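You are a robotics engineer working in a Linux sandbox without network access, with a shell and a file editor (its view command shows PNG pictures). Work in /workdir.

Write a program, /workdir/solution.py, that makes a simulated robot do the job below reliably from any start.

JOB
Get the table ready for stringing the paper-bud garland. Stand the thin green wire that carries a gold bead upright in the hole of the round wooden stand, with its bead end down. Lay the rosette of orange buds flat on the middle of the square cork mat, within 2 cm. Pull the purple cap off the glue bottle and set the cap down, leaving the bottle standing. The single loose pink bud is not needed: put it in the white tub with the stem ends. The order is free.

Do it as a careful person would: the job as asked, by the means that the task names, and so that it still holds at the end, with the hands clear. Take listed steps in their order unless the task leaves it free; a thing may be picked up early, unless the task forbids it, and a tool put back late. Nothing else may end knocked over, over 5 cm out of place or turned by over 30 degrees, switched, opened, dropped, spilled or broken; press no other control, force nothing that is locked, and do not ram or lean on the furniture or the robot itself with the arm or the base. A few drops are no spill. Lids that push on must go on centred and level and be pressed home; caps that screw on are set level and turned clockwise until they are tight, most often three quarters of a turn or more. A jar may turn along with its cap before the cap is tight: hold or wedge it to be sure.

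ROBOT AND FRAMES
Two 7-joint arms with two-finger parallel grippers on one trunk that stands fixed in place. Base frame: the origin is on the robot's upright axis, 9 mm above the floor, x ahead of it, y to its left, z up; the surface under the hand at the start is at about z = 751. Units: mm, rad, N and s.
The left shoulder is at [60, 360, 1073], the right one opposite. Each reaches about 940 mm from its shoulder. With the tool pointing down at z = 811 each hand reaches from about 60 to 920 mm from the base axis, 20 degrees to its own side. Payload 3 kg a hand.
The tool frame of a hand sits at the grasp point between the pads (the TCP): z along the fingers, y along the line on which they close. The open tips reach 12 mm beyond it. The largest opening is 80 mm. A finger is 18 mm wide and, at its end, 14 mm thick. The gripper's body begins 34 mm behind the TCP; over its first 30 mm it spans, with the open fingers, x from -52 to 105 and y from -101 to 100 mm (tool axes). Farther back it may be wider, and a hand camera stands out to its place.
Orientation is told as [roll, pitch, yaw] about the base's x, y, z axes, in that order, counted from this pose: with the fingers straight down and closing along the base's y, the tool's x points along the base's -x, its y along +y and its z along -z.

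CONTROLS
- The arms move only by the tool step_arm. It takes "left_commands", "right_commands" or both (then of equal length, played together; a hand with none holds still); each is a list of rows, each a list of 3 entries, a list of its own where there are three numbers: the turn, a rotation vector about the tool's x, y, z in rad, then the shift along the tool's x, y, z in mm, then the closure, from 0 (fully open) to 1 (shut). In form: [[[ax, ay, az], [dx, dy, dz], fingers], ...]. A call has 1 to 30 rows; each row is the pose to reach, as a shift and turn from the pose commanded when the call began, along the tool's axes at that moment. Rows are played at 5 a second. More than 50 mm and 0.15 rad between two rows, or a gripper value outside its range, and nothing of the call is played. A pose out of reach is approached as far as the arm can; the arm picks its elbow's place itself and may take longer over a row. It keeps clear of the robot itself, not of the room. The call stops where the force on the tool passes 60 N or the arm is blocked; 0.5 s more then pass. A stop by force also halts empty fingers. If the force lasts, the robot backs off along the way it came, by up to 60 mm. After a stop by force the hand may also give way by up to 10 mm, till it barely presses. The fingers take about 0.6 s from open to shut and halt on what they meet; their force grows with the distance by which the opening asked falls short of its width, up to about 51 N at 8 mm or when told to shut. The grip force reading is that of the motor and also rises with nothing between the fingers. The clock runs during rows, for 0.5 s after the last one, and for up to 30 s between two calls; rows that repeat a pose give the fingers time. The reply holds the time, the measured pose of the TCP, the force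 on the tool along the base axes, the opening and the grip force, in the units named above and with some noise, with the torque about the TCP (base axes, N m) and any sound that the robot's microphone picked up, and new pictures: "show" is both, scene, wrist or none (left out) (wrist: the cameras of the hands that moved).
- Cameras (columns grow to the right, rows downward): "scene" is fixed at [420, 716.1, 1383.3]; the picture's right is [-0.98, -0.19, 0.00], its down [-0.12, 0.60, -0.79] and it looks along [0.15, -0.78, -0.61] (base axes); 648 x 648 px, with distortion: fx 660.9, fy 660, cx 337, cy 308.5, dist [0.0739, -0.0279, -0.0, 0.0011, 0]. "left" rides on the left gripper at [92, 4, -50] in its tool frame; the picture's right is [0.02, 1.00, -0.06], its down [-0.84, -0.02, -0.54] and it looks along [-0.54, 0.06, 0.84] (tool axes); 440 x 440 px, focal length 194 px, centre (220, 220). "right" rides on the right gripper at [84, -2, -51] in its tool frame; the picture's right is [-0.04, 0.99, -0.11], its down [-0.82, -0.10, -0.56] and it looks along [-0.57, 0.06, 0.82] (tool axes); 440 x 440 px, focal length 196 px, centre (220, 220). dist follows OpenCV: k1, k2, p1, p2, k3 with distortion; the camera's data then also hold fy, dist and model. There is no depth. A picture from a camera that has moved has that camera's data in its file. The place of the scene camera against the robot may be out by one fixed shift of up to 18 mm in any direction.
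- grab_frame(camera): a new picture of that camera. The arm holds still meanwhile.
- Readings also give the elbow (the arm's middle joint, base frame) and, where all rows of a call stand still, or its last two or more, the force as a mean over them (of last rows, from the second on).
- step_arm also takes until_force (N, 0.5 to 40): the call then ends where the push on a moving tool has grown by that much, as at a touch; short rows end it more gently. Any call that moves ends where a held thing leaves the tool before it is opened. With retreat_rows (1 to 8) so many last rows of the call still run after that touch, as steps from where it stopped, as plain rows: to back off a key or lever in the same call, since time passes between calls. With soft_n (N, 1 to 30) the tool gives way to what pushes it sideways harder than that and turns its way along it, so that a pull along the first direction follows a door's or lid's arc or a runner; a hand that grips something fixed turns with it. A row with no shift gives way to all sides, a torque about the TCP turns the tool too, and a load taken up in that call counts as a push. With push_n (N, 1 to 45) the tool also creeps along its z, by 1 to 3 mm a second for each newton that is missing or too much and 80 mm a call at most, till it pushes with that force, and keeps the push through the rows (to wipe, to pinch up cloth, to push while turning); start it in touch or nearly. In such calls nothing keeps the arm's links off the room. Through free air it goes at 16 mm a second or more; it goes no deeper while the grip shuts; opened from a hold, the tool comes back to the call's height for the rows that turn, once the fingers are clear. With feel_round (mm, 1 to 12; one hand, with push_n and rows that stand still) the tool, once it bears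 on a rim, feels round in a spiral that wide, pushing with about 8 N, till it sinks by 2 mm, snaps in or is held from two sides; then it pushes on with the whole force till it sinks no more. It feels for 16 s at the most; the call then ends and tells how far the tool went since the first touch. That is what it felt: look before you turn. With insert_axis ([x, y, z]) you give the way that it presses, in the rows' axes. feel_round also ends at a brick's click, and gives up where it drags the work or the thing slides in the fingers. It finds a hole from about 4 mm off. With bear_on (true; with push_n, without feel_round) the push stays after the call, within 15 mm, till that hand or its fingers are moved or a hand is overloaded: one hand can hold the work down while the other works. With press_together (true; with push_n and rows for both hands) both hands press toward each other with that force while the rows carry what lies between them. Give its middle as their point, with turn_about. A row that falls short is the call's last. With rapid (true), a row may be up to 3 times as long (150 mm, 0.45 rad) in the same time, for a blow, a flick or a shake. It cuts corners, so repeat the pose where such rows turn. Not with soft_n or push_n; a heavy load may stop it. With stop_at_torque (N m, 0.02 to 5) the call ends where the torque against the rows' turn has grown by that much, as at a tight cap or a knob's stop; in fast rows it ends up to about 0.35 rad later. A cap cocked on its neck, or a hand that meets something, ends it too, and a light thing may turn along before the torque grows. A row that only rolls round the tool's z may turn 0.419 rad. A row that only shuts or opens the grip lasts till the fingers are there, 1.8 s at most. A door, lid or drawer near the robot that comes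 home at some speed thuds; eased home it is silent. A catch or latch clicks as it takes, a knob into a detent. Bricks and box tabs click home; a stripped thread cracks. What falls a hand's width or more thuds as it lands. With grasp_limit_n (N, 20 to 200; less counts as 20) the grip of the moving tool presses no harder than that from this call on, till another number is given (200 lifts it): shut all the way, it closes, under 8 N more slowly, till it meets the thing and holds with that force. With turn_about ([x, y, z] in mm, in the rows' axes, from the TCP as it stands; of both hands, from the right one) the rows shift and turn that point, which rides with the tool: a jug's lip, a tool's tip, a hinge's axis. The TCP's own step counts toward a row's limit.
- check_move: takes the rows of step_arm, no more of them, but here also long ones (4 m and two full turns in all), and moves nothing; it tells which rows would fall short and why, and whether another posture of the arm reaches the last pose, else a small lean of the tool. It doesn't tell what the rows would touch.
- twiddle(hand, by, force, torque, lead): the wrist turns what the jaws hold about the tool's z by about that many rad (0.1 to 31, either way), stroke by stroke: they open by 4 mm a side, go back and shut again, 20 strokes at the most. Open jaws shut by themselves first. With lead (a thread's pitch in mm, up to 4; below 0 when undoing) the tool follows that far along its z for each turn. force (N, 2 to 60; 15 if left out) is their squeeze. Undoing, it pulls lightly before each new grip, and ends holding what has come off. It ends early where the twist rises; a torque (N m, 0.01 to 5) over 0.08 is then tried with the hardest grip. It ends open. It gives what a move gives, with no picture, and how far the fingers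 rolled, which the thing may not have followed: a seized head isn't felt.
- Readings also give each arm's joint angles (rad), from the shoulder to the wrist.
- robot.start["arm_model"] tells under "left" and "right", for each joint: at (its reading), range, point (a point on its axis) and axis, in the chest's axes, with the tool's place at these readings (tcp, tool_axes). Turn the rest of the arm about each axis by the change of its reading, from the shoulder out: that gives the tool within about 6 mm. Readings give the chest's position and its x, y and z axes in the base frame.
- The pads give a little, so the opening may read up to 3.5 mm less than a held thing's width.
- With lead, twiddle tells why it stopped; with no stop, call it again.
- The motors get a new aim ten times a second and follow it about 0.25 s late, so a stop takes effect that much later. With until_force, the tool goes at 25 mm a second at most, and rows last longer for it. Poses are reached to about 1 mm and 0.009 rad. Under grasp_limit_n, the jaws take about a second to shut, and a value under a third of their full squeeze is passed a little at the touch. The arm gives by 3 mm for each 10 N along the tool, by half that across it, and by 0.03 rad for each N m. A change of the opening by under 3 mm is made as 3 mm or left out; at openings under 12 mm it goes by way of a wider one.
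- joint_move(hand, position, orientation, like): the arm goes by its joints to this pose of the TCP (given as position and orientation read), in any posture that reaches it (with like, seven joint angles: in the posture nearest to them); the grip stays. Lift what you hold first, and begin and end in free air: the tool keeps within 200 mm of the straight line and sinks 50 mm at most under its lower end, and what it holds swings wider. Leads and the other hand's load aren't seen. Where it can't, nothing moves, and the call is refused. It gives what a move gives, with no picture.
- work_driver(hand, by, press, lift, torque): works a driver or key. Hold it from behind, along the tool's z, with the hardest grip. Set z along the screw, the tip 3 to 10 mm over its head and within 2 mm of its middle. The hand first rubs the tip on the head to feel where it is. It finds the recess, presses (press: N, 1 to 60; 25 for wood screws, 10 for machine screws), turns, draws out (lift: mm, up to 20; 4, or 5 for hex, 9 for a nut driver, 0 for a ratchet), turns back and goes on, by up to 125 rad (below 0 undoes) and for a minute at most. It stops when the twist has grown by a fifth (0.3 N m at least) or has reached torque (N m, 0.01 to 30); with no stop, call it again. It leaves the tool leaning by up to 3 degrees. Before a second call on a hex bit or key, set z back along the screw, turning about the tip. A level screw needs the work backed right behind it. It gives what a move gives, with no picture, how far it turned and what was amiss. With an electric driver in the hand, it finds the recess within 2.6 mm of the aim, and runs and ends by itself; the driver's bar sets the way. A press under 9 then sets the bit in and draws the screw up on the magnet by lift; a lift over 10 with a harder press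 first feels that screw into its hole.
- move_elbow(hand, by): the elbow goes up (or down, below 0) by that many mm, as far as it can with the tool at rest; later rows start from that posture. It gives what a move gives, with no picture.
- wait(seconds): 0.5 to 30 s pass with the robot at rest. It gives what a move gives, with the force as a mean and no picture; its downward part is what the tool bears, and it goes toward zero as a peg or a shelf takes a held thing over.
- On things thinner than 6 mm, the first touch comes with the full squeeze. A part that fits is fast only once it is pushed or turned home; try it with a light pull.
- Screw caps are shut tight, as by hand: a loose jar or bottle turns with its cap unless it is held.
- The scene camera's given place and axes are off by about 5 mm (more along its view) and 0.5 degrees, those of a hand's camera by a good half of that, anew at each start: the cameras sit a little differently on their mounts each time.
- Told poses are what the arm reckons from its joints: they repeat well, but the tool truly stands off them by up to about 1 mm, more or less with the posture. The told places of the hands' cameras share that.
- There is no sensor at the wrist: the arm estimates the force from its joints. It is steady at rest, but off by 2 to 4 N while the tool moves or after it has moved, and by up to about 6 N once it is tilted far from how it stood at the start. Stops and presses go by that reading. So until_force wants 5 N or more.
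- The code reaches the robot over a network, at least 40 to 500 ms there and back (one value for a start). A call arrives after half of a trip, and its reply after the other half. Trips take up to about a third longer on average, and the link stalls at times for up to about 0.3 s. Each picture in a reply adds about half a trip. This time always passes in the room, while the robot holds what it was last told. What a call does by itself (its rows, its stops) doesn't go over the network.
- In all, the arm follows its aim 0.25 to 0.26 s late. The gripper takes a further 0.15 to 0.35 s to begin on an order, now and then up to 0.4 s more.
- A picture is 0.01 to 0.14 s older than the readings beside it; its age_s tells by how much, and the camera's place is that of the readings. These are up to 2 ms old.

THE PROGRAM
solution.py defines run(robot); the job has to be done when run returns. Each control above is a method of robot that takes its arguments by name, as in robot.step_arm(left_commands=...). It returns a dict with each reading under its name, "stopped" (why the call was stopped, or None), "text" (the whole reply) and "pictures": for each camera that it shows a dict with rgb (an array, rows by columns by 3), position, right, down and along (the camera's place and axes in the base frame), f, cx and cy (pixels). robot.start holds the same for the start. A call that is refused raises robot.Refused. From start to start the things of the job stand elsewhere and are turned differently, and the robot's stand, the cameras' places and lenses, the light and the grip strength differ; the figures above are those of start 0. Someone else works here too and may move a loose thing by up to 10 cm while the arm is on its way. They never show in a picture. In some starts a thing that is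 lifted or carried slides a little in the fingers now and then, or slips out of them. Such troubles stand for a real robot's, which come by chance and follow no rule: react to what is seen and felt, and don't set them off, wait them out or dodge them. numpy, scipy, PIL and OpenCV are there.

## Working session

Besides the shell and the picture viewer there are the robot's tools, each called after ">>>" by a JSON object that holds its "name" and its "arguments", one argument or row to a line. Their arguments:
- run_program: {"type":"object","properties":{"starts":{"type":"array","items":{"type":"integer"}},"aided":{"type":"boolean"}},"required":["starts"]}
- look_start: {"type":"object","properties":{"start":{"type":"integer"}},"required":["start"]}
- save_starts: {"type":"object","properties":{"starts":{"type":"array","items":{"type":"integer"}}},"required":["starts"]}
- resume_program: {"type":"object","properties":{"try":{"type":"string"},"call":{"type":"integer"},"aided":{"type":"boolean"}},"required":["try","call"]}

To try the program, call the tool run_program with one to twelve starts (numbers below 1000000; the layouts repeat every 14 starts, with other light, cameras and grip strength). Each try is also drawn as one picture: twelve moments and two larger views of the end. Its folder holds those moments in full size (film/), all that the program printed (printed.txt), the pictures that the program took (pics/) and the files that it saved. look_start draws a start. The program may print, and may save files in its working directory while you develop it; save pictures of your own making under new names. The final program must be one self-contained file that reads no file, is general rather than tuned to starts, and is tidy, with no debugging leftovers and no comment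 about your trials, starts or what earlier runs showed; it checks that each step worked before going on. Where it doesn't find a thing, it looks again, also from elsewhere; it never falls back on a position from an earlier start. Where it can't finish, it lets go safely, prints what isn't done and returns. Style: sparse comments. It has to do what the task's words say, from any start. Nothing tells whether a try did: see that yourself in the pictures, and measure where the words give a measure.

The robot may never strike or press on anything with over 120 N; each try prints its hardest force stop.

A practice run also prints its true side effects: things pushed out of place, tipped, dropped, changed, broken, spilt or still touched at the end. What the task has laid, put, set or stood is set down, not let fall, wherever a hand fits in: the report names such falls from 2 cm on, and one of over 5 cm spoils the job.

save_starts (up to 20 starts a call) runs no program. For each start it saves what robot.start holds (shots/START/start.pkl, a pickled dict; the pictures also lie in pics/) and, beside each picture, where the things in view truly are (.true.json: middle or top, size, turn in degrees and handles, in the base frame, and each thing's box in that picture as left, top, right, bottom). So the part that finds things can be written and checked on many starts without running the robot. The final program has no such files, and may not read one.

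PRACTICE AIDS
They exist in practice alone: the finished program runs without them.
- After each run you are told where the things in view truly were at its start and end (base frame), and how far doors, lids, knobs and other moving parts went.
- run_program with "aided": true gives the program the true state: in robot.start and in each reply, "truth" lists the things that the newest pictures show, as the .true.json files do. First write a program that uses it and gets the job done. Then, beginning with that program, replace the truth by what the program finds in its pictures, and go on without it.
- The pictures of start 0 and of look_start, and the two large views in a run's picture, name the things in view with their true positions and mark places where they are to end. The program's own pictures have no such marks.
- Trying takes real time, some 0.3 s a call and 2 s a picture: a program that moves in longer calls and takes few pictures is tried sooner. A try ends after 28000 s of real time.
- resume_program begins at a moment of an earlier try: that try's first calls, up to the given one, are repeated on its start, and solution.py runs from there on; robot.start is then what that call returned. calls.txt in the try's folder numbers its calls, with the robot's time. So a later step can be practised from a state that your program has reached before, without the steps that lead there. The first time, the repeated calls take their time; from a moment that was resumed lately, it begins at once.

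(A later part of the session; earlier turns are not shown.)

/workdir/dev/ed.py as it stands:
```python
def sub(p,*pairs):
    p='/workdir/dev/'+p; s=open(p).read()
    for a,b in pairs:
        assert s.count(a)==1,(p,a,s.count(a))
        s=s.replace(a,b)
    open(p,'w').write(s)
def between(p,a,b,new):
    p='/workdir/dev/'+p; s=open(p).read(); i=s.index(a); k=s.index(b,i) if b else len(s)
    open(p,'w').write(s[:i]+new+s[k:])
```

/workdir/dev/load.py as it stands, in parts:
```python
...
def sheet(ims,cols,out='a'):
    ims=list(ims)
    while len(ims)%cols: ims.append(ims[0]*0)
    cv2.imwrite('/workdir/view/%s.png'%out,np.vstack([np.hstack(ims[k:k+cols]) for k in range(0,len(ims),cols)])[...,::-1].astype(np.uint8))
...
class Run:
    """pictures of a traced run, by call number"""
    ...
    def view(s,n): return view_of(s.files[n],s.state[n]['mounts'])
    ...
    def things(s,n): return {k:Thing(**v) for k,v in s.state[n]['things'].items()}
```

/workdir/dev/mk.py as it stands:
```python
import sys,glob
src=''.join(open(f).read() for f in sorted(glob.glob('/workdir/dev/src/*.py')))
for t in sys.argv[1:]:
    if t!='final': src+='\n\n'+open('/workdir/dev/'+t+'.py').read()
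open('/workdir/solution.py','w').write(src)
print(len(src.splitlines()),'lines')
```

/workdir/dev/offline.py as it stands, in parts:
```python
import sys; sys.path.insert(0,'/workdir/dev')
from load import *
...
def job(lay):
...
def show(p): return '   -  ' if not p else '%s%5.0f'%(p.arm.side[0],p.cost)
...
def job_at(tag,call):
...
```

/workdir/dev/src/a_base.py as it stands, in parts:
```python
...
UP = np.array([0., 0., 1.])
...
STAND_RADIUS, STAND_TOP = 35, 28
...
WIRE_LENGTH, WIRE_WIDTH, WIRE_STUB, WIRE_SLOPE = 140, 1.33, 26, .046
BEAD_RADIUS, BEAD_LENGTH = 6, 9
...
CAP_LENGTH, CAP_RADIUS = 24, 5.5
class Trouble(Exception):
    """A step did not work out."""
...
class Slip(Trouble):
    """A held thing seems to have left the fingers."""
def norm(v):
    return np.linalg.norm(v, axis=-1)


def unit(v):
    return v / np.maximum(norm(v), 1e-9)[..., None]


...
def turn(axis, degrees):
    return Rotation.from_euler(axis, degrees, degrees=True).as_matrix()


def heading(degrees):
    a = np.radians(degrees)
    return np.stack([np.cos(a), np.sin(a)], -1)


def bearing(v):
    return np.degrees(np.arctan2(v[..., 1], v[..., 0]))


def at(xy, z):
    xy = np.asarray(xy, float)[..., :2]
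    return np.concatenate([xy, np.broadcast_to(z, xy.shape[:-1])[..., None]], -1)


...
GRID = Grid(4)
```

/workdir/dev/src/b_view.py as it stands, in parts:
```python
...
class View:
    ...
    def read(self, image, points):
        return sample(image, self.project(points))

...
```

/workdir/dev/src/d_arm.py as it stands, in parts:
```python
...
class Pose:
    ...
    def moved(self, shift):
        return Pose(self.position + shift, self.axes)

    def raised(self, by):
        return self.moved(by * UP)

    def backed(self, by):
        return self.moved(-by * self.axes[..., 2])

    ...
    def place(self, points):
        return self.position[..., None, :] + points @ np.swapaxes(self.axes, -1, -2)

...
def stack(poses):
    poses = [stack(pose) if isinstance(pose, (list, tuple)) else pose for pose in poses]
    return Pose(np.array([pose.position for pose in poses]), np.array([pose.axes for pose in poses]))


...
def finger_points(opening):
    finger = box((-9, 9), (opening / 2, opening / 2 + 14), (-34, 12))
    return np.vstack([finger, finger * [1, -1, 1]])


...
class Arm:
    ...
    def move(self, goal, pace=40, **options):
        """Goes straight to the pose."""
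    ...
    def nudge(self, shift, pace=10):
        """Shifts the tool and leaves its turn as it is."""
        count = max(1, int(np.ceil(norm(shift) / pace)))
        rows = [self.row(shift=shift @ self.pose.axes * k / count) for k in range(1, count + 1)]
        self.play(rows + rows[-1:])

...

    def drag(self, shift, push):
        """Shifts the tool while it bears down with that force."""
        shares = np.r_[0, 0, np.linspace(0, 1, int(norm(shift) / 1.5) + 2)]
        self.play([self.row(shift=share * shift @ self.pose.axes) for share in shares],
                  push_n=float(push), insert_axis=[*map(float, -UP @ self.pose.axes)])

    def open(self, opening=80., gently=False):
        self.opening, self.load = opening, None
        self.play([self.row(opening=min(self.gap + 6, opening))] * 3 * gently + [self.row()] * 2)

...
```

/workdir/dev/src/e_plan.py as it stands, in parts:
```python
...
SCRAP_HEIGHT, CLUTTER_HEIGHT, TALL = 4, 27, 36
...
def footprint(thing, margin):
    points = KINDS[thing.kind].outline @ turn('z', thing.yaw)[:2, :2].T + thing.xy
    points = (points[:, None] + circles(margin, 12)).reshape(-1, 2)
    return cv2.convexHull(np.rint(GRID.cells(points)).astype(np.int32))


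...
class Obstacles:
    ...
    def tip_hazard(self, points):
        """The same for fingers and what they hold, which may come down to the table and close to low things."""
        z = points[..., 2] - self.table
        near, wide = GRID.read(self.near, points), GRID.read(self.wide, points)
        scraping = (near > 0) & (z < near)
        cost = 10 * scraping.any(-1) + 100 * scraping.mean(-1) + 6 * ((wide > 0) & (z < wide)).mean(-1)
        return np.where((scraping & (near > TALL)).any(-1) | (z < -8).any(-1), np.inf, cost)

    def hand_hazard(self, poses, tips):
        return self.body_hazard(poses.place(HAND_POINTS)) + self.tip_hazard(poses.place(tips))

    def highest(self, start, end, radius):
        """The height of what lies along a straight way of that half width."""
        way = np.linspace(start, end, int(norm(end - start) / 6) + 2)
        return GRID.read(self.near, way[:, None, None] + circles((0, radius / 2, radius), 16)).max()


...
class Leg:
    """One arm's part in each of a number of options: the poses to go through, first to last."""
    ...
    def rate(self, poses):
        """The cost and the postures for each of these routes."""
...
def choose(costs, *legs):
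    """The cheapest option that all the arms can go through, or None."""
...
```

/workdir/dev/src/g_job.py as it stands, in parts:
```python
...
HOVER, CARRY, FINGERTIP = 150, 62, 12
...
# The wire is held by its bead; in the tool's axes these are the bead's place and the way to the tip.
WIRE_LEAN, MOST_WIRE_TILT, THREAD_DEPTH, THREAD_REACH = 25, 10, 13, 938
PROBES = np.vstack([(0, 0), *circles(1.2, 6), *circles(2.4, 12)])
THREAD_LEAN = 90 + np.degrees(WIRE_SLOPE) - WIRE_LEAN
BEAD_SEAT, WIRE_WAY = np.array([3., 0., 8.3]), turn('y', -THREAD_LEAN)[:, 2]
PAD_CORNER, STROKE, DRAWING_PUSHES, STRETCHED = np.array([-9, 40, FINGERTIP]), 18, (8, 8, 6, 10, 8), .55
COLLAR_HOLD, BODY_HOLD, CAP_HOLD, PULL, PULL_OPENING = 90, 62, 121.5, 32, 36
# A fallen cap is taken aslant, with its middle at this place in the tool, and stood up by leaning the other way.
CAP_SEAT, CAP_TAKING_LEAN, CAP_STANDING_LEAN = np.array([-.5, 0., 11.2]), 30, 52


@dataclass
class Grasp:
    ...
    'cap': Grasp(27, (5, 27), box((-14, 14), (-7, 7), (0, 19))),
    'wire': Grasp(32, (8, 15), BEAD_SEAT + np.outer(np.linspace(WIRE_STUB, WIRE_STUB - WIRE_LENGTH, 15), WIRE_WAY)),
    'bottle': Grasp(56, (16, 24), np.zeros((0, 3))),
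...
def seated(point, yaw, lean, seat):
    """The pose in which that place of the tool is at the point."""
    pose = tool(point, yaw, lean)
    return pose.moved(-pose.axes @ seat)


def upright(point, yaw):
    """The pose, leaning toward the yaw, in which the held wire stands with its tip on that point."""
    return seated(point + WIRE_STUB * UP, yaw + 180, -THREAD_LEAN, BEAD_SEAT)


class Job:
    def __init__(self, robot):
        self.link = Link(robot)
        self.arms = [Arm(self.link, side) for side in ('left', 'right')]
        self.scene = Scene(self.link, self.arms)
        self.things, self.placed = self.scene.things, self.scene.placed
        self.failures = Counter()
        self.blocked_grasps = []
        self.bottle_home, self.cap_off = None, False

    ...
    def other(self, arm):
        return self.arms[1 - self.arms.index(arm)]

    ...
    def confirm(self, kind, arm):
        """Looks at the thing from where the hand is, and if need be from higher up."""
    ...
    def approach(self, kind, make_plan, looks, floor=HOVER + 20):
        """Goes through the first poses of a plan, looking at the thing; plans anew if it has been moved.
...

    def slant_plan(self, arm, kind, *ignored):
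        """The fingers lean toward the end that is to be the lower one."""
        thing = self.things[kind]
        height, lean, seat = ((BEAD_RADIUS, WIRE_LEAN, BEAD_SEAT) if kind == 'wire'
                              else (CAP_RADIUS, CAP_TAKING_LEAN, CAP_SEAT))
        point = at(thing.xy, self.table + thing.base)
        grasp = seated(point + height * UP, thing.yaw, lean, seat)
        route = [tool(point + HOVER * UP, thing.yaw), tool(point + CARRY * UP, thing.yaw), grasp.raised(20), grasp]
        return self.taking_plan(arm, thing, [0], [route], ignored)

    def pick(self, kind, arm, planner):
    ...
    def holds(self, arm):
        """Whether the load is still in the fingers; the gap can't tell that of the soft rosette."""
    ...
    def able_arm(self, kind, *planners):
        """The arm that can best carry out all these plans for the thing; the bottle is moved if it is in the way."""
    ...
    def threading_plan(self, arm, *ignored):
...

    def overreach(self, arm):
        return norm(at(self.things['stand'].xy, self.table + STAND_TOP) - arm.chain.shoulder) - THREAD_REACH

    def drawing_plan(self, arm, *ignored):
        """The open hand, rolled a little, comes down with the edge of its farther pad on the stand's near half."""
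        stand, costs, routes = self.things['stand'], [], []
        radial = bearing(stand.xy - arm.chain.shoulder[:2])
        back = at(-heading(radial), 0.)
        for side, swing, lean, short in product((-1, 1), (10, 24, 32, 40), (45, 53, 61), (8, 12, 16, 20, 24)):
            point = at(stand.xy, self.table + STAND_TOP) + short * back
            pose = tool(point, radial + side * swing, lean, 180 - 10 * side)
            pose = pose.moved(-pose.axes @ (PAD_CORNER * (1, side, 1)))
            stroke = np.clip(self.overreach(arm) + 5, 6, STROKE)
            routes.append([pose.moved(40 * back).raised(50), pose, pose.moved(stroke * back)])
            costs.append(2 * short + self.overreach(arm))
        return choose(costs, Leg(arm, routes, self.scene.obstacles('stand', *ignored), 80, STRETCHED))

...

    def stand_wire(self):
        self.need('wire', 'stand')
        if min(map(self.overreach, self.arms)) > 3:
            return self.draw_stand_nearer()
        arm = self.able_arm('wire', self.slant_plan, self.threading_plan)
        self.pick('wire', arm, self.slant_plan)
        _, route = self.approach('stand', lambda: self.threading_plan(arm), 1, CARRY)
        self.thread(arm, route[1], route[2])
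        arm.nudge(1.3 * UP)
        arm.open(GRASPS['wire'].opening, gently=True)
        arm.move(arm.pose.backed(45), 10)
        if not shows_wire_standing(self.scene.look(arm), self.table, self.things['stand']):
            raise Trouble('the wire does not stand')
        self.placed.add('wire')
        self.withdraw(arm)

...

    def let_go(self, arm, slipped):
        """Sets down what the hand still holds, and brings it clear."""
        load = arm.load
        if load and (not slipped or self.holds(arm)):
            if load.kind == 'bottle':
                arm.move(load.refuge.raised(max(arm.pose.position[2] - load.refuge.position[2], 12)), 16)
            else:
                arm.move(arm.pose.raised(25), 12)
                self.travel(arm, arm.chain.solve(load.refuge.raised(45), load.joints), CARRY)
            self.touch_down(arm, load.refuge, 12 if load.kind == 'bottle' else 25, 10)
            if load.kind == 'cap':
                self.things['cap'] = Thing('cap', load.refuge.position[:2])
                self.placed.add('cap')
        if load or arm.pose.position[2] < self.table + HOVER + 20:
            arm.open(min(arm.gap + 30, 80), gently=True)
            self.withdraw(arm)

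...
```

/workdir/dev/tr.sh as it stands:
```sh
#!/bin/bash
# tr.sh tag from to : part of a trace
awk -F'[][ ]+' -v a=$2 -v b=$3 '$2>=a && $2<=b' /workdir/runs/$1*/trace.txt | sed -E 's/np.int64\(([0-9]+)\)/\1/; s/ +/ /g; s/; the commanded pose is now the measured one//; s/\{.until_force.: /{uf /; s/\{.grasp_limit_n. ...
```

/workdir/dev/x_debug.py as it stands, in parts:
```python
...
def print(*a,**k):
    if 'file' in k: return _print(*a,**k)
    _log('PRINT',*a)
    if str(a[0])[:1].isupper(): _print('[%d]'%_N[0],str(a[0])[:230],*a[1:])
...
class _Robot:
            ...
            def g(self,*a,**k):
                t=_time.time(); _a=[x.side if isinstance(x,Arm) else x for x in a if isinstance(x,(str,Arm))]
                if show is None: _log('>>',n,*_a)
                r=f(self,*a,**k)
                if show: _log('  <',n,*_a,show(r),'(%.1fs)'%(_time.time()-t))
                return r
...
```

```bash
cd /workdir; dev/tr.sh 042_start46 13 20 130; cat > dev/moves.py <<'EOF'
import sys,re,glob,numpy as np
for tag in sys.argv[1:]:
  for d in sorted(glob.glob('/workdir/runs/'+tag)):
    last={}; out=[]; hands={}; held={}
    try: L=open(d+'/trace.txt').readlines()
    except: continue
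    for l in L:
        m=re.match(r'\[ *(\d+) +\d+\] +truth (\w+) \[([^]]*)\]',l)
        if m:
            p=np.array(eval(m[3])); k=m[2]; h='inhand' in l
            if k in last and not h and not held.get(k) and abs(p[2]-last[k][2])<3 and np.linalg.norm(p-last[k])>35 and k!='cap' and not any(o[1]==k for o in out): out.append((int(m[1]),k,(p-last[k])[:2].tolist()))
            last[k]=p; held[k]=held.get(k) or h
    print(d[14:],out)
EOF
python dev/moves.py '02[78]*' '03[045]*' '04[02]*'
```

```text
13 l 13 [ 399.7 429.5 1075. ] gap 80.0 0.1 F [ 0.7 0.9 -0.8] 
13 r 13 [ 398.7 -429.8 1074.6] gap 80.0 0.1 F [ 0.5 0.6 -0.3] 
13 < locate mat ([690.8, -24.1], 85.0, 0, 1.0) (1.2s)
13 < locate tub ([712.7, 151.9], 90.6, 0, 0.96) (3.0s)
13 < locate stand ([915.6, 19.8], 0.0, 0, 1.0) (2.2s)
13 < locate bottle ([643.6, -230.3], 0.0, 0, 0.86) (0.3s)
13 < locate rosette ([447.5, -55.1], 7.2, 0, 1.0) (1.1s)
13 < locate bud ([607.8, 251.7], -122.0, 0, 1.0) (0.3s)
13 < locate wire ([527.9, 55.5], 4.0, 0, 1.0) (0.4s)
13 >> draw_stand_nearer
13 < drawing_plan left stand ('left', 52.6, 35, [0.4, 1.0, 0.1, 1.2, 1.4, 0.4, 1.2]) (0.1s)
13 < drawing_plan right stand ('right', 80.8, 101, [0.4, 1.1, 0.0, 1.1, 1.7, 0.5, 1.0]) (0.2s)
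13 < drawing_plan left ('left', 52.6, 35, [0.4, 1.0, 0.1, 1.2, 1.4, 0.4, 1.2]) (0.1s)
14 l 11 [640.9 201.3 949.6] gap 80.0 0.1 F [-0.4 0.7 -0.7] 
15 l 10 [832.1 20.5 851.7] gap 80.0 0.0 F [-0.9 2.5 -0.2] 
16 l 2 [833.3 20. 852.2] gap 80.0 0.2 F [-1.1 2.2 -1.1] 
17 < locate stand ([915.0, 19.5], 0.0, 0, 0.87) (0.1s)
18 l 5 [869.1 4.3 810.8] gap 80.0 0.0 F [-1. 2.1 -0.1] 
18 truth stand [976.0, 80.0, 780.0] -117.0 0 
19 l 18 {uf 5} [869.3 4.5 793.4] gap 80.0 0.1 F [-1.5 1.9 -0.2] 
19 < touch_down left None (5.3s)
027_start10 [(15, 'stand', [17.0, -56.0])]
027_start4 []
028_start0 []
028_start13 []
028_start2 []
028_start9 []
030_start0 []
030_start1 []
030_start18 [(115, 'stand', [-33.0, -39.0])]
030_start3 []
030_start5 []
030_start6 []
030_start7 []
030_start8 []
034_start0 []
034_start10 []
034_start11 []
034_start12 []
034_start3 []
034_start5 []
034_start7 []
035_start14 [(134, 'stand', [-34.0, -11.0])]
035_start15 []
035_start16 []
035_start20 []
035_start22 []
035_start23 []
035_start27 []
035_start32 []
040_start10 []
040_start28 []
040_start4 []
040_start46 []
042_start10 [(15, 'stand', [12.0, 51.0])]
042_start28 []
042_start30 []
042_start38 [(18, 'stand', [9.0, -57.0])]
042_start46 [(18, 'stand', [61.0, 60.0])]
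042_start60 [(18, 'stand', [-27.0, -65.0])]
```

```bash
cd /workdir; cat > /tmp/e.py <<'EOF'
import sys; sys.path.insert(0,'/workdir/dev')
from ed import *
between('src/g_job.py',"    def drawing_plan(self","    def stand_wire(self",'''    def cane_plan(self, arm, kind, *ignored):
        return self.slant_plan(arm, kind, *ignored, hold='cane')

    def drawing_plan(self, arm, *ignored):
        """The wire's long end reaches aslant behind the stand and pushes it square to its own length."""
        stand, costs, routes = self.things['stand'], [], []
        radial, obstacles = bearing(stand.xy - arm.chain.shoulder[:2]), self.scene.obstacles('stand', *ignored)
        for side, swing in product((-1, 1), range(16, 49, 4)):
            yaw, gain = radial + side * swing, np.sin(np.radians(swing))
            push = at(heading(yaw + side * 90), 0.)
            stroke = push * np.clip((self.overreach(arm) + 5) / gain, 8, STROKE)
            goal = stand.xy + stroke[:2]
            cost = (40 * (1 - gain) + self.overreach(arm) + norm(goal - self.stand_home) / 2
                    + 25 * (obstacles.highest(stand.xy, goal, STAND_RADIUS - 6) > SCRAP_HEIGHT))
            for lean in CANE_LEAN - np.array([0, 8, 16]):
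                pose = seated(at(stand.xy, self.table + STAND_TOP / 2) - STAND_RADIUS * push, yaw + 180, -lean, CANE_TOUCH)
                route = [pose.moved(shift) for shift in (45 * UP - 9 * push - at(20 * heading(radial), 0.),
                                                         -9 * push, stroke)]
                routes.append(route)
                costs.append(cost + (CANE_LEAN - lean) / 3 + obstacles.tip_hazard(stack(route).place(CANE_POINTS)).sum())
        return choose(costs, Leg(arm, routes, obstacles, 2 * BEAD_RADIUS, STRETCHED))

    def draw_stand_nearer(self):
        """Slides the stand the little way that it takes to reach its hole, with the wire as a cane."""
        if self.stand_home is None:
            self.stand_home = self.things['stand'].xy
        arm = self.able_arm('wire', self.cane_plan, self.drawing_plan)
        self.pick('wire', arm, self.cane_plan)
        arm.load.points = CANE_POINTS
        for _ in range(MOST_STROKES):
            _, (_, beside, drawn) = self.approach('stand', lambda: self.drawing_plan(arm), 1, CARRY)
            arm.move(beside, 10)
            arm.move(drawn, 3)
            arm.nudge(8 * unit(beside.position - drawn.position))
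            arm.move(arm.pose.raised(45), 15)
            self.confirm('stand', arm)
            if not self.holds(arm):
                raise Slip('the wire has left the fingers')
            if self.stand_is_in_reach():
                return self.let_go(arm)
        raise Trouble('the stand does not come nearer')

    def stand_is_in_reach(self, slack=0):
        return min(map(self.overreach, self.arms)) < slack

''')
sub('src/g_job.py',
("if min(map(self.overreach, self.arms)) > 3:","if not self.stand_is_in_reach(4):"),
("THREAD_REACH = 25, 10, 13, 938\n","THREAD_REACH = 25, 10, 13, 944\n"),
("PAD_CORNER, STROKE, DRAWING_PUSHES, STRETCHED = np.array([-9, 40, FINGERTIP]), 18, (8, 8, 6, 10, 8), .55\n",
"""WIRE_RUN = np.linspace(WIRE_STUB, WIRE_STUB - WIRE_LENGTH, 15)
# Taken with the opposite lean, its long end points ahead like a cane.
CANE_LEAN, CANE_SEAT = 42, np.array([-4.5, 0., 8.])
CANE_POINTS = CANE_SEAT + np.outer(WIRE_RUN, turn('y', -WIRE_LEAN - CANE_LEAN) @ WIRE_WAY)
CANE_TOUCH = CANE_POINTS[-3:-1].mean(0)
STROKE, MOST_STROKES, STRETCHED = 32, 5, .55
"""),
("""CAP_STANDING_LEAN = np.array([-.5, 0., 11.2]), 30, 52
""","""CAP_STANDING_LEAN = np.array([-.5, 0., 11.2]), 30, 52
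SLANTS = {'wire': (BEAD_RADIUS, WIRE_LEAN, BEAD_SEAT), 'cane': (BEAD_RADIUS, -CANE_LEAN, CANE_SEAT),
          'cap': (CAP_RADIUS, CAP_TAKING_LEAN, CAP_SEAT)}
"""),
("np.outer(np.linspace(WIRE_STUB, WIRE_STUB - WIRE_LENGTH, 15), WIRE_WAY)","np.outer(WIRE_RUN, WIRE_WAY)"),
('''    def slant_plan(self, arm, kind, *ignored):
        """The fingers lean toward the end that is to be the lower one."""''','''    def slant_plan(self, arm, kind, *ignored, hold=None):
        """The fingers lean along the lying thing."""'''),
("""((BEAD_RADIUS, WIRE_LEAN, BEAD_SEAT) if kind == 'wire'
                              else (CAP_RADIUS, CAP_TAKING_LEAN, CAP_SEAT))""","SLANTS[hold or kind]"),
("def let_go(self, arm, slipped):","def let_go(self, arm, slipped=False):"),
("self.bottle_home, self.cap_off = None, False","self.bottle_home = self.stand_home = None\n        self.cap_off = False"))
between('src/d_arm.py',"    def drag(self","    def open(self","")
EOF
python /tmp/e.py
cat > /tmp/t.py <<'EOF'
import sys,time; sys.path.insert(0,'/workdir/dev')
from offline import *
print(seated(6*UP,0,-CANE_LEAN,CANE_SEAT).place(np.vstack([CANE_POINTS[[0,-1]],CANE_TOUCH,[[-9,0,12]]])))
opts=list(product((-1, 1), range(16, 49, 4), (0,8,16)))
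for lay in range(14):
  j=job(lay); j.things['rosette'].xy=j.things['mat'].xy; j.things['rosette'].base=6
  print(lay,'pick',[show(j.cane_plan(a,'wire',*i)) for i in ((),('bottle',)) for a in j.arms])
  if lay not in (0,2,4,10): continue
  a=min(j.arms,key=j.overreach)
  for extra in (0,15,15,15):
    j.stand_home=j.things['stand'].xy=j.things['stand'].xy+extra*unit(j.things['stand'].xy-a.chain.shoulder[:2])
    t=time.time(); ps=[j.drawing_plan(a,'wire'),j.drawing_plan(j.other(a),'wire'),j.drawing_plan(a,'wire','bottle')]
    print('   ',round(j.overreach(a)+THREAD_REACH),[(show(p),p and opts[p.option]) for p in ps],'%.1f'%(time.time()-t))
EOF
python /tmp/t.py
```

```text
[[  25.97    0.      7.2 ]
 [-113.88    0.      0.76]
 [ -98.9     0.      1.45]
 [   0.67    0.      0.02]]
0 pick ['l   17', 'r   22', 'l   17', 'r   22']
    956 [('   -  ', None), ('l  133', (-1, 16, 0)), ('r   54', (-1, 36, 0))] 0.2
    970 [('   -  ', None), ('   -  ', None), ('r   73', (-1, 32, 0))] 0.2
    985 [('   -  ', None), ('   -  ', None), ('r   91', (-1, 24, 0))] 0.2
    999 [('   -  ', None), ('   -  ', None), ('r  110', (-1, 20, 0))] 0.1
1 pick ['l   21', 'r   19', 'l   21', 'r   19']
2 pick ['l   18', 'r   16', 'l   18', 'r   16']
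    952 [('r   52', (-1, 36, 8)), ('l   87', (1, 28, 0)), ('r   52', (-1, 36, 8))] 0.4
    966 [('r   72', (-1, 28, 0)), ('l   99', (1, 24, 0)), ('r   72', (-1, 28, 0))] 0.6
    981 [('r   89', (-1, 28, 0)), ('l  113', (1, 20, 0)), ('r   89', (-1, 28, 0))] 0.4
    995 [('r  107', (-1, 20, 0)), ('l  127', (1, 16, 0)), ('r  107', (-1, 20, 0))] 0.4
3 pick ['l   22', 'r   19', 'l   22', 'r   19']
4 pick ['l   18', 'r   19', 'l   18', 'r   19']
    961 [('l   63', (1, 32, 0)), ('r   85', (-1, 24, 0)), ('l   63', (1, 32, 0))] 0.5
    976 [('l   80', (1, 28, 0)), ('r   96', (-1, 24, 0)), ('l   80', (1, 28, 0))] 0.5
    990 [('l   98', (1, 24, 0)), ('r  108', (-1, 20, 0)), ('l   98', (1, 24, 0))] 0.5
    1005 [('l  116', (1, 16, 0)), ('r  122', (-1, 16, 0)), ('l  116', (1, 16, 0))] 0.4
5 pick ['l   16', 'r   20', 'l   15', 'r   19']
6 pick ['l   16', 'r   18', 'l   16', 'r   18']
7 pick ['l   26', 'r   25', 'l   25', 'r   24']
8 pick ['l   24', 'r   23', 'l   24', 'r   23']
9 pick ['   -  ', '   -  ', 'l   25', 'r   22']
10 pick ['l   16', 'r   19', 'l   16', 'r   19']
    946 [('l   33', (1, 40, 0)), ('   -  ', None), ('l   33', (1, 40, 0))] 0.3
    960 [('l   61', (1, 36, 0)), ('   -  ', None), ('l   61', (1, 36, 0))] 0.3
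    975 [('l   78', (1, 32, 0)), ('   -  ', None), ('l   78', (1, 32, 0))] 0.3
    989 [('l   95', (1, 24, 0)), ('   -  ', None), ('l   95', (1, 24, 0))] 0.3
11 pick ['l   19', 'r   17', 'l   19', 'r   17']
12 pick ['l   14', 'r   19', 'l   14', 'r   19']
13 pick ['l   27', 'r   28', 'l   27', 'r   28']
```

```bash
cd /workdir; cat > /tmp/e.py <<'EOF'
import sys; sys.path.insert(0,'/workdir/dev')
from ed import *
between('src/g_job.py',"    def overreach(self","    def stand_wire(self",'''    def overreach(self, xy):
        return min(norm(at(xy, self.table + STAND_TOP) - arm.chain.shoulder) for arm in self.arms) - THREAD_REACH

    def cane_plan(self, arm, kind, *ignored):
        return self.slant_plan(arm, kind, *ignored, hold='cane')

    def drawing_plan(self, arm, *ignored):
        """The wire's long end reaches aslant behind the stand and pushes it square to its own length."""
        start, costs, routes = self.things['stand'].xy, [], []
        radial, obstacles = bearing(start - arm.chain.shoulder[:2]), self.scene.obstacles('stand', *ignored)
        for side, swing in product((-1, 1), range(16, 49, 4)):
            yaw = radial + side * swing
            push = at(heading(yaw + side * 90), 0.)
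            goals = start + np.outer(np.arange(8, STROKE + 1, 2), push[:2])
            goal = next((xy for xy in goals if self.overreach(xy) < -5), goals[-1])
            cost = norm(goal - self.stand_home) + 4 * max(self.overreach(goal), 0)
            cost += 25 * (obstacles.highest(start, goal, STAND_RADIUS - 6) > SCRAP_HEIGHT)
            for dip in (0, 8, 16):
                touch = at(start, self.table + STAND_TOP / 2) - STAND_RADIUS * push
                pose = seated(touch, yaw + 180, dip - CANE_LEAN, CANE_TOUCH)
                beside = pose.moved(-9 * push)
                routes.append([beside.moved(at(-20 * heading(radial), 45.)), beside, pose.moved(at(goal - start, 0.))])
                costs.append(cost + dip / 3 + obstacles.tip_hazard(stack(routes[-1]).place(CANE_POINTS)).sum())
        return choose(costs, Leg(arm, routes, obstacles, 2 * BEAD_RADIUS, STRETCHED))

    def draw_stand_nearer(self):
        """Slides the stand the little way that it takes to reach its hole, with the wire as a cane."""
        if self.stand_home is None:
            self.stand_home = self.things['stand'].xy
        arm = self.able_arm('wire', self.cane_plan, self.drawing_plan)
        self.pick('wire', arm, self.cane_plan)
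        arm.load.points = CANE_POINTS
        for _ in range(MOST_STROKES):
            _, (_, beside, drawn) = self.approach('stand', lambda: self.drawing_plan(arm), 1, CARRY)
            arm.move(beside, 5, until_force=8)
            arm.move(drawn, 3)
            arm.nudge(8 * unit(beside.position - drawn.position))
            arm.move(arm.pose.raised(45), 15)
            if not self.holds(arm):
                raise Slip('the wire has left the fingers')
            if self.overreach(self.confirm('stand', arm).xy) < 1:
                return self.let_go(arm)
        raise Trouble('the stand does not come nearer')

''')
sub('src/g_job.py',("if not self.stand_is_in_reach(4):","if self.overreach(self.things['stand'].xy) > 3:"))
EOF
python /tmp/e.py; sed -i "s/a=min(j.arms,key=j.overreach)/a=min(j.arms,key=lambda a:norm(a.chain.shoulder[:2]-j.things['stand'].xy))/; s/j.overreach(a)/j.overreach(j.stand_home)/" /tmp/t.py; python /tmp/t.py | grep -v pick; python dev/mk.py x_debug x_wire
```

```text
[[  25.97    0.      7.2 ]
 [-113.88    0.      0.76]
 [ -98.9     0.      1.45]
 [   0.67    0.      0.02]]
    956 [('   -  ', None), ('l   52', (-1, 16, 0)), ('r   41', (-1, 32, 0))] 0.3
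    970 [('   -  ', None), ('   -  ', None), ('r   86', (-1, 32, 0))] 0.3
    985 [('   -  ', None), ('   -  ', None), ('r  153', (-1, 28, 0))] 0.2
    999 [('   -  ', None), ('   -  ', None), ('r  221', (-1, 24, 0))] 0.2
    952 [('r   40', (-1, 36, 8)), ('l   41', (-1, 16, 8)), ('r   40', (-1, 36, 8))] 0.5
    966 [('r   76', (-1, 32, 8)), ('l   61', (-1, 16, 8)), ('r   76', (-1, 32, 8))] 0.5
    981 [('r  138', (-1, 28, 0)), ('l  109', (-1, 16, 8)), ('r  138', (-1, 28, 0))] 0.4
    995 [('r  205', (-1, 24, 0)), ('l  286', (1, 16, 0)), ('r  205', (-1, 24, 0))] 0.4
    961 [('l   45', (1, 36, 0)), ('r   50', (1, 32, 0)), ('l   45', (1, 36, 0))] 0.5
    976 [('l  103', (-1, 28, 0)), ('r   71', (1, 28, 0)), ('l  103', (-1, 28, 0))] 0.5
    990 [('l  154', (-1, 24, 0)), ('r  145', (1, 16, 8)), ('l  154', (-1, 24, 0))] 0.4
    1005 [('l  211', (-1, 16, 0)), ('r  263', (-1, 20, 0)), ('l  211', (-1, 16, 0))] 0.7
    946 [('l   23', (1, 40, 0)), ('   -  ', None), ('l   23', (1, 40, 0))] 0.3
    960 [('l   44', (1, 36, 0)), ('   -  ', None), ('l   44', (1, 36, 0))] 0.3
    975 [('l  104', (1, 32, 0)), ('   -  ', None), ('l  104', (1, 32, 0))] 0.3
    989 [('l  172', (1, 28, 0)), ('   -  ', None), ('l  172', (1, 28, 0))] 0.3
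1814 lines
```

>>> {"name": "run_program", "arguments": {
  "starts": [46,28,30],
  "aided": true
}}

```text
start 46: the program ran to its end; ended at 112 s after 62 calls; force stops 0; side effects: none; picture: runs/043_start46/film.png
truly, at the start (base frame, mm): garland wire middle [486.0, 53.0, 770.0], turned -86.0 degrees; wire stand middle [915.0, 20.0, 780.0], turned -117.0 degrees; bud rosette middle [449.0, -54.0, 770.0], turned 6.0 degrees; cork mat top [690.0, -24.0, 772.0], turned -98.0 degrees; glue bottle middle [643.0, -230.0, 828.0], turned 83.0 degrees; dyed paper bud middle [601.0, 242.0, 769.0], turned -126.0 degrees; white tub middle [713.0, 152.0, 782.0], turned -90.0 degrees; glue cap middle [643.0, -230.0, 882.0], turned 83.0 degrees; awl middle [661.0, -370.0, 774.0], turned -88.0 degrees; stem end middle [729.0, 154.0, 768.0], turned -7.0 degrees; steel dish middle [663.0, 506.0, 780.0], turned -88.0 degrees; white card disc middle [740.0, 59.0, 767.0], turned -71.0 degrees; white card disc middle [782.0, 90.0, 767.0], turned -88.0 degrees; black plate middle [855.0, 333.0, 777.0], turned -88.0 degrees; cork mat middle [690.0, -24.0, 769.0], turned -95.0 degrees; bud rosette middle [864.0, -265.0, 774.0], turned -71.0 degrees
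truly, at the end (base frame, mm): garland wire middle [485.0, 52.0, 771.0], turned -86.0 degrees; wire stand middle [897.0, 35.0, 780.0], turned -110.0 degrees; bud rosette middle [449.0, -54.0, 770.0], turned 6.0 degrees; cork mat top [690.0, -24.0, 772.0], turned -98.0 degrees; glue bottle middle [643.0, -230.0, 828.0], turned 83.0 degrees; dyed paper bud middle [601.0, 242.0, 769.0], turned -126.0 degrees; white tub middle [713.0, 152.0, 782.0], turned -90.0 degrees; glue cap middle [643.0, -230.0, 882.0], turned 83.0 degrees; awl middle [661.0, -370.0, 774.0], turned -88.0 degrees; steel dish middle [663.0, 506.0, 780.0], turned -88.0 degrees
truly, parts that move: desk fan vanes turns from 0 (shut) to 180 (open) degrees: 0 at the start, 0 to 0 on the way, 0 at the end
[48] Could not stand the wire in its hole: no hand can bring the wire to its place.
[55] Could not stand the wire in its hole: no hand can bring the wire to its place.
[62] Not done: put the pink bud in the tub; lay the rosette on the mat; take the cap off the bottle; stand the wire in its hole.

start 28: the program ran to its end; ended at 215 s after 98 calls; force stops 0; side effects: glue was pushed out of place; picture: runs/043_start28/film.png
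truly, at the start (base frame, mm): garland wire middle [477.0, 67.0, 755.0], turned -72.0 degrees; wire stand middle [920.0, -62.0, 765.0], turned 115.0 degrees; bud rosette middle [568.0, -70.0, 755.0], turned -78.0 degrees; cork mat top [670.0, -25.0, 757.0], turned -91.0 degrees; glue bottle middle [809.0, -97.0, 813.0], turned 62.0 degrees; dyed paper bud middle [493.0, 314.0, 754.0], turned -68.0 degrees; white tub middle [713.0, 153.0, 767.0], turned -98.0 degrees; awl middle [618.0, -356.0, 758.0], turned -92.0 degrees; glue cap middle [809.0, -97.0, 867.0], turned 62.0 degrees; cork mat middle [670.0, -25.0, 754.0], turned -88.0 degrees; medium-stemmed paper bud middle [769.0, 307.0, 759.0], turned 57.0 degrees; white card disc middle [744.0, 71.0, 751.0], turned -99.0 degrees; long-stemmed paper bud middle [788.0, 290.0, 758.0], turned -17.0 degrees; white card disc middle [754.0, 64.0, 752.0], turned -65.0 degrees; medium-stemmed paper bud middle [792.0, 297.0, 759.0], turned -37.0 degrees; white card disc middle [776.0, 83.0, 751.0], turned -99.0 degrees
truly, at the end (base frame, mm): garland wire middle [908.0, -77.0, 826.0], turned -156.0 degrees; wire stand middle [908.0, -77.0, 765.0], turned 116.0 degrees; bud rosette middle [568.0, -70.0, 755.0], turned -78.0 degrees; cork mat top [670.0, -25.0, 757.0], turned -91.0 degrees; glue bottle middle [501.0, -159.0, 813.0], turned 62.0 degrees; dyed paper bud middle [493.0, 314.0, 754.0], turned -68.0 degrees; white tub middle [713.0, 153.0, 767.0], turned -98.0 degrees; glue cap middle [501.0, -159.0, 867.0], turned 62.0 degrees; awl middle [618.0, -356.0, 758.0], turned -92.0 degrees; steel dish middle [686.0, 518.0, 764.0], turned -92.0 degrees
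truly, parts that move: desk fan vanes turns from 0 (shut) to 180 (open) degrees: 0 at the start, 0 to 0 on the way, 0 at the end; desk fan speed dial turns from 0 (shut) to 120 (open) degrees: 0 at the start, 0 to 0 on the way, 0 at the end
[98] Not done: put the pink bud in the tub; lay the rosette on the mat; take the cap off the bottle; put the bottle back.

start 30: the program ran to its end; ended at 185 s after 99 calls; force stops 0; side effects: none; picture: runs/043_start30/film.png
truly, at the start (base frame, mm): garland wire middle [465.0, 61.0, 771.0], turned -105.0 degrees; wire stand middle [912.0, -39.0, 780.0], turned 3.0 degrees; bud rosette middle [372.0, -15.0, 771.0], turned 68.0 degrees; cork mat top [672.0, -60.0, 772.0], turned -114.0 degrees; glue bottle middle [717.0, -254.0, 828.0], turned -129.0 degrees; dyed paper bud middle [598.0, 368.0, 769.0], turned 126.0 degrees; white tub middle [729.0, 119.0, 782.0], turned -86.0 degrees; glue cap middle [717.0, -254.0, 882.0], turned -129.0 degrees; awl middle [639.0, -397.0, 774.0], turned -148.0 degrees; bud rosette middle [804.0, -303.0, 775.0], turned -77.0 degrees; bud rosette middle [808.0, -237.0, 775.0], turned -94.0 degrees; steel tray middle [835.0, -272.0, 773.0], turned -94.0 degrees; cork mat middle [672.0, -60.0, 769.0], turned -111.0 degrees; desk fan vanes middle [944.0, -368.0, 957.0], turned to 0.0 degrees (shut 0.0, open 180.0); bud rosette middle [867.0, -243.0, 774.0], turned -60.0 degrees; desk fan speed dial middle [937.0, -362.0, 814.0], turned to 0.0 degrees (shut 0.0, open 120.0)
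truly, at the end (base frame, mm): garland wire middle [910.0, -63.0, 841.0], turned 146.0 degrees; wire stand middle [910.0, -63.0, 780.0], turned 11.0 degrees; bud rosette middle [372.0, -15.0, 771.0], turned 68.0 degrees; cork mat top [672.0, -60.0, 772.0], turned -114.0 degrees; glue bottle middle [519.0, -219.0, 828.0], turned -129.0 degrees; dyed paper bud middle [598.0, 368.0, 769.0], turned 126.0 degrees; white tub middle [729.0, 119.0, 782.0], turned -86.0 degrees; glue cap middle [519.0, -219.0, 882.0], turned -129.0 degrees; awl middle [640.0, -398.0, 774.0], turned -149.0 degrees; steel dish middle [691.0, 485.0, 779.0], turned -94.0 degrees
truly, parts that move: desk fan vanes turns from 0 (shut) to 180 (open) degrees: 0 at the start, 0 to 0 on the way, 0 at the end; desk fan speed dial turns from 0 (shut) to 120 (open) degrees: 0 at the start, 0 to 0 on the way, 0 at the end
[99] Not done: put the pink bud in the tub; lay the rosette on the mat; take the cap off the bottle; put the bottle back.
```

```bash
cd /workdir; dev/tr.sh 043_start46 20 48 130 | grep -v "locate\|^4[0-7] [lr]"; cat > /tmp/t2.py <<'EOF'
import sys,time; sys.path.insert(0,'/workdir/dev')
from offline import *
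j=job_at('043_start46',53); a=j.arms[0]; st=j.things['stand']; x0=st.xy.copy()
for d in (-6,-4,-2,0,2,4,6):
    st.xy=x0+d*unit(x0-a.chain.shoulder[:2]); p=j.threading_plan(a,'wire'); print(j.overreach(st.xy)+THREAD_REACH,show(p),p and -120+8*p.option)
st.xy=x0
ob=j.scene.obstacles('stand','wire'); radial=bearing(x0-a.chain.shoulder[:2])
for sw in range(-40,41,8):
    pose=upright(at(x0,j.table+28),radial+sw); R=stack([[pose.moved(turn('z',radial+sw)@s) for s in ((-50, 20, 50), (-24, 10, 12), (0, 0, 0), (0, 0, -13))]])
    print(sw,ob.hand_hazard(R,finger_points(32)),norm(R.position-a.chain.shoulder).max(),norm(R.backed(207).position-a.chain.shoulder).max(),Leg(a,[],ob,32,.55).rate(R)[0])
EOF
python /tmp/t2.py
```

```text
20 r 26 {uf 5} [531.9 55.4 781.5] gap 32.0 0.1 F [1.6 1.6 0.4] TOUCH
20 < touch_down right 1.2 (4.7s)
21 r 4 {gl 20} [531.9 55.4 781.5] gap 11.3 18.5 F [ 1.6 1.8 -0.3] 
21 truth wire [486.0, 53.0, 771.0] -85.0 93 
22 r 4 {gl 200} [531.9 55.4 781.5] gap 11.3 19.0 F [ 1.6 1.7 -0.1] 
23 r 5 [531.9 55.3 827.2] gap 11.3 18.9 F [-0.2 0.6 -1.7] 
23 truth wire [486.0, 53.0, 815.0] -86.0 95 inhand [26.1 1.2 39.8]
23 < holds right 1.0 (0.0s)
23 < drawing_plan right ('right', 43.1, 33, [0.4, 1.1, -0.1, 1.2, 1.1, 0.4, 1.8]) (0.2s)
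24 r 11 [703.4 -20.8 832.7] gap 11.3 17.9 F [2. 2.1 0.2] 
24 truth wire [684.0, 20.0, 816.0] -154.0 100 inhand [26.7 0.5 40.1]
25 r 11 [862.8 -93. 840.2] gap 11.3 17.9 F [-0.1 1.7 -0.1] 
25 truth wire [893.0, -58.0, 828.0] 138.0 94 inhand [26.1 -1.2 40.1]
26 r 2 [862.8 -92.5 839. ] gap 11.3 18.9 F [ 0.9 2. -0.3] 
26 truth wire [893.0, -58.0, 827.0] 138.0 94 inhand [26. -0.7 39.6]
28 r 11 {uf 8} [879.3 -88. 793.8] gap 11.3 18.6 F [1.2 2.8 0.5] 
28 truth wire [909.0, -53.0, 782.0] 138.0 95 inhand [26.2 -1.4 39.5]
29 r 13 [854.1 -63.1 794.3] gap 11.3 18.5 F [0.7 0.3 0.5] 
29 truth wire [884.0, -29.0, 782.0] 138.0 95 inhand [25.8 -0.5 39.3]
29 truth stand [897.0, 35.0, 780.0] -110.0 0 
30 r 2 [860. -68.7 794.4] gap 11.3 18.7 F [-0.7 0.7 2.1] 
30 truth wire [890.0, -34.0, 782.0] 138.0 95 inhand [26.1 -0.9 39.7]
31 r 5 [859.7 -68.6 838.8] gap 11.3 19.3 F [0.6 1.2 0.9] 
31 truth wire [890.0, -34.0, 826.0] 138.0 95 inhand [26. -0.6 40.1]
31 < holds right 1.0 (0.0s)
33 r 4 [859.8 -69.5 863.7] gap 11.3 18.6 F [2.4 1. 1.2] 
33 truth wire [890.0, -35.0, 851.0] 138.0 95 inhand [25.9 -0.7 39.9]
34 r 12 [693.2 -5.8 844.6] gap 11.3 18.4 F [1.9 1. 0. ] 
34 truth wire [673.0, 31.0, 822.0] -145.0 108 inhand [26.1 0.1 39.9]
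35 r 11 [532.9 56.4 827.4] gap 11.3 18.1 F [0.4 1.3 0.4] 
35 truth wire [487.0, 54.0, 815.0] -85.0 94 inhand [25.9 0.9 40. ]
36 r 3 [532.5 55.3 806.5] gap 11.3 18.5 F [1.3 2.5 0.2] 
36 truth wire [487.0, 53.0, 794.0] -85.0 95 inhand [25.6 0.9 39.7]
37 r 30 {uf 5} [531.7 55.5 781.7] gap 11.3 18.5 F [1.1 0.9 0.5] TOUCH
37 truth wire [486.0, 53.0, 772.0] -86.0 90 inhand [27.7 0.8 37.7]
37 < touch_down right 0.2 (9.4s)
38 r 5 [531.7 55.5 781.7] gap 41.3 0.2 F [0.9 1. 0.6] 
38 truth wire [485.0, 52.0, 771.0] -86.0 93 
39 r 4 [561.9 57.6 814.7] gap 41.3 0.0 F [ 1.1 -0.6 -1.6] 
40 >> survey
48 l 11 [ 400.1 430. 1086.7] gap 80.0 0.0 F [ 1.5 0.1 -2.1] 
48 r 11 [ 399.4 -429.9 1087.3] gap 80.0 0.1 F [ 1.1 2.1 -0.1] 
48 >> stand_wire
48 < taking_plan left ('left', 14.2, 0, [0.8, 0.2, -0.2, 2.2, 0.1, 0.7, 0.6]) (0.1s)
48 < slant_plan left wire ('left', 14.2, 0, [0.8, 0.2, -0.2, 2.2, 0.1, 0.7, 0.6]) (0.1s)
48 < threading_plan left wire None (0.0s)
48 < taking_plan right ('right', 13.7, 0, [0.7, 0.4, -0.0, 1.9, 0.0, 0.8, 0.7]) (0.1s)
48 < slant_plan right wire ('right', 13.7, 0, [0.7, 0.4, -0.0, 1.9, 0.0, 0.8, 0.7]) (0.1s)
48 < threading_plan right wire None (0.0s)
48 < taking_plan left ('left', 14.2, 0, [0.8, 0.2, -0.2, 2.2, 0.1, 0.7, 0.6]) (0.1s)
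48 < slant_plan left wire bottle ('left', 14.2, 0, [0.8, 0.2, -0.2, 2.2, 0.1, 0.7, 0.6]) (0.1s)
48 < threading_plan left wire bottle None (0.0s)
48 < taking_plan right ('right', 13.7, 0, [0.7, 0.4, -0.0, 1.9, 0.0, 0.8, 0.7]) (0.1s)
48 < slant_plan right wire bottle ('right', 13.7, 0, [0.7, 0.4, -0.0, 1.9, 0.0, 0.8, 0.7]) (0.1s)
48 < threading_plan right wire bottle None (0.0s)
48 PRINT Could not stand the wire in its hole: no hand can bring the wire to its place.
48 >> recover
48 >> survey
934.7185524068509    -   None
936.6280003021288    -   None
938.5378253892437    -   None
940.4480253702362    -   None
942.3585979653301    -   None
944.2695409127567    -   None
946.1808519685835    -   None
-40 [[1.01 0.63 2.03  inf]] 930.1147468836825 778.5467679211877 [inf]
-32 [[0.84 0.81 2.61  inf]] 929.4161675267068 759.3634047169596 [16.18]
-24 [[0.86 1.44  inf  inf]] 928.8578258999045 743.6860401662341 [14.03]
-16 [[1.11 1.8   inf  inf]] 928.4508505898494 732.0533800217105 [14.95]
-8 [[1.42 2.23  inf  inf]] 928.2033658940966 724.890741259459 [inf]
0 [[1.62 2.    inf  inf]] 928.1203174924195 722.47169454385 [inf]
8 [[1.32 1.57  inf  inf]] 928.2033658940966 724.8907412594591 [inf]
16 [[1.14 1.11  inf  inf]] 928.4508505898494 732.0533800217105 [inf]
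24 [[1.01 1.04  inf  inf]] 928.8578258999046 743.6860401662342 [inf]
32 [[0.71 0.71  inf  inf]] 929.4161675267068 759.3634047169596 [inf]
40 [[0.71 0.43 1.24  inf]] 930.1147468836824 778.5467679211876 [inf]
```

```bash
cd /workdir; cat > dev/gmap.py <<'EOF'
import sys; sys.path.insert(0,'/workdir/dev')
from offline import *
ims=[]
for tag,call in zip(sys.argv[1::2],sys.argv[2::2]):
    j=job_at(tag,int(call)); g=j.scene.ground; R=Run(tag)
    h=cv2.applyColorMap((g.heights*9).astype(np.uint8),cv2.COLORMAP_JET)[...,::-1].copy()
    for t in j.things.values(): cv2.polylines(h,[footprint(t,1)],True,(255,255,255))
    import zlib; n0=max(n for n in pickle.load(open(R.dir+'/ground.pkl','rb')) if n<=int(call))
    v=R.view(max(n for n in R.files if n<=n0)); top=v.read(v.rgb,at(GRID.xy,j.table))
    ims+=[cv2.resize(np.ascontiguousarray(i[70:350,50:260].transpose(1,0,2)[::-1,::-1]).astype(np.uint8),None,fx=2,fy=2,interpolation=0) for i in (h,top)]
sheet(ims,2)
EOF
python dev/gmap.py 043_start46 53 043_start46 17
```

```text
(no output)
```

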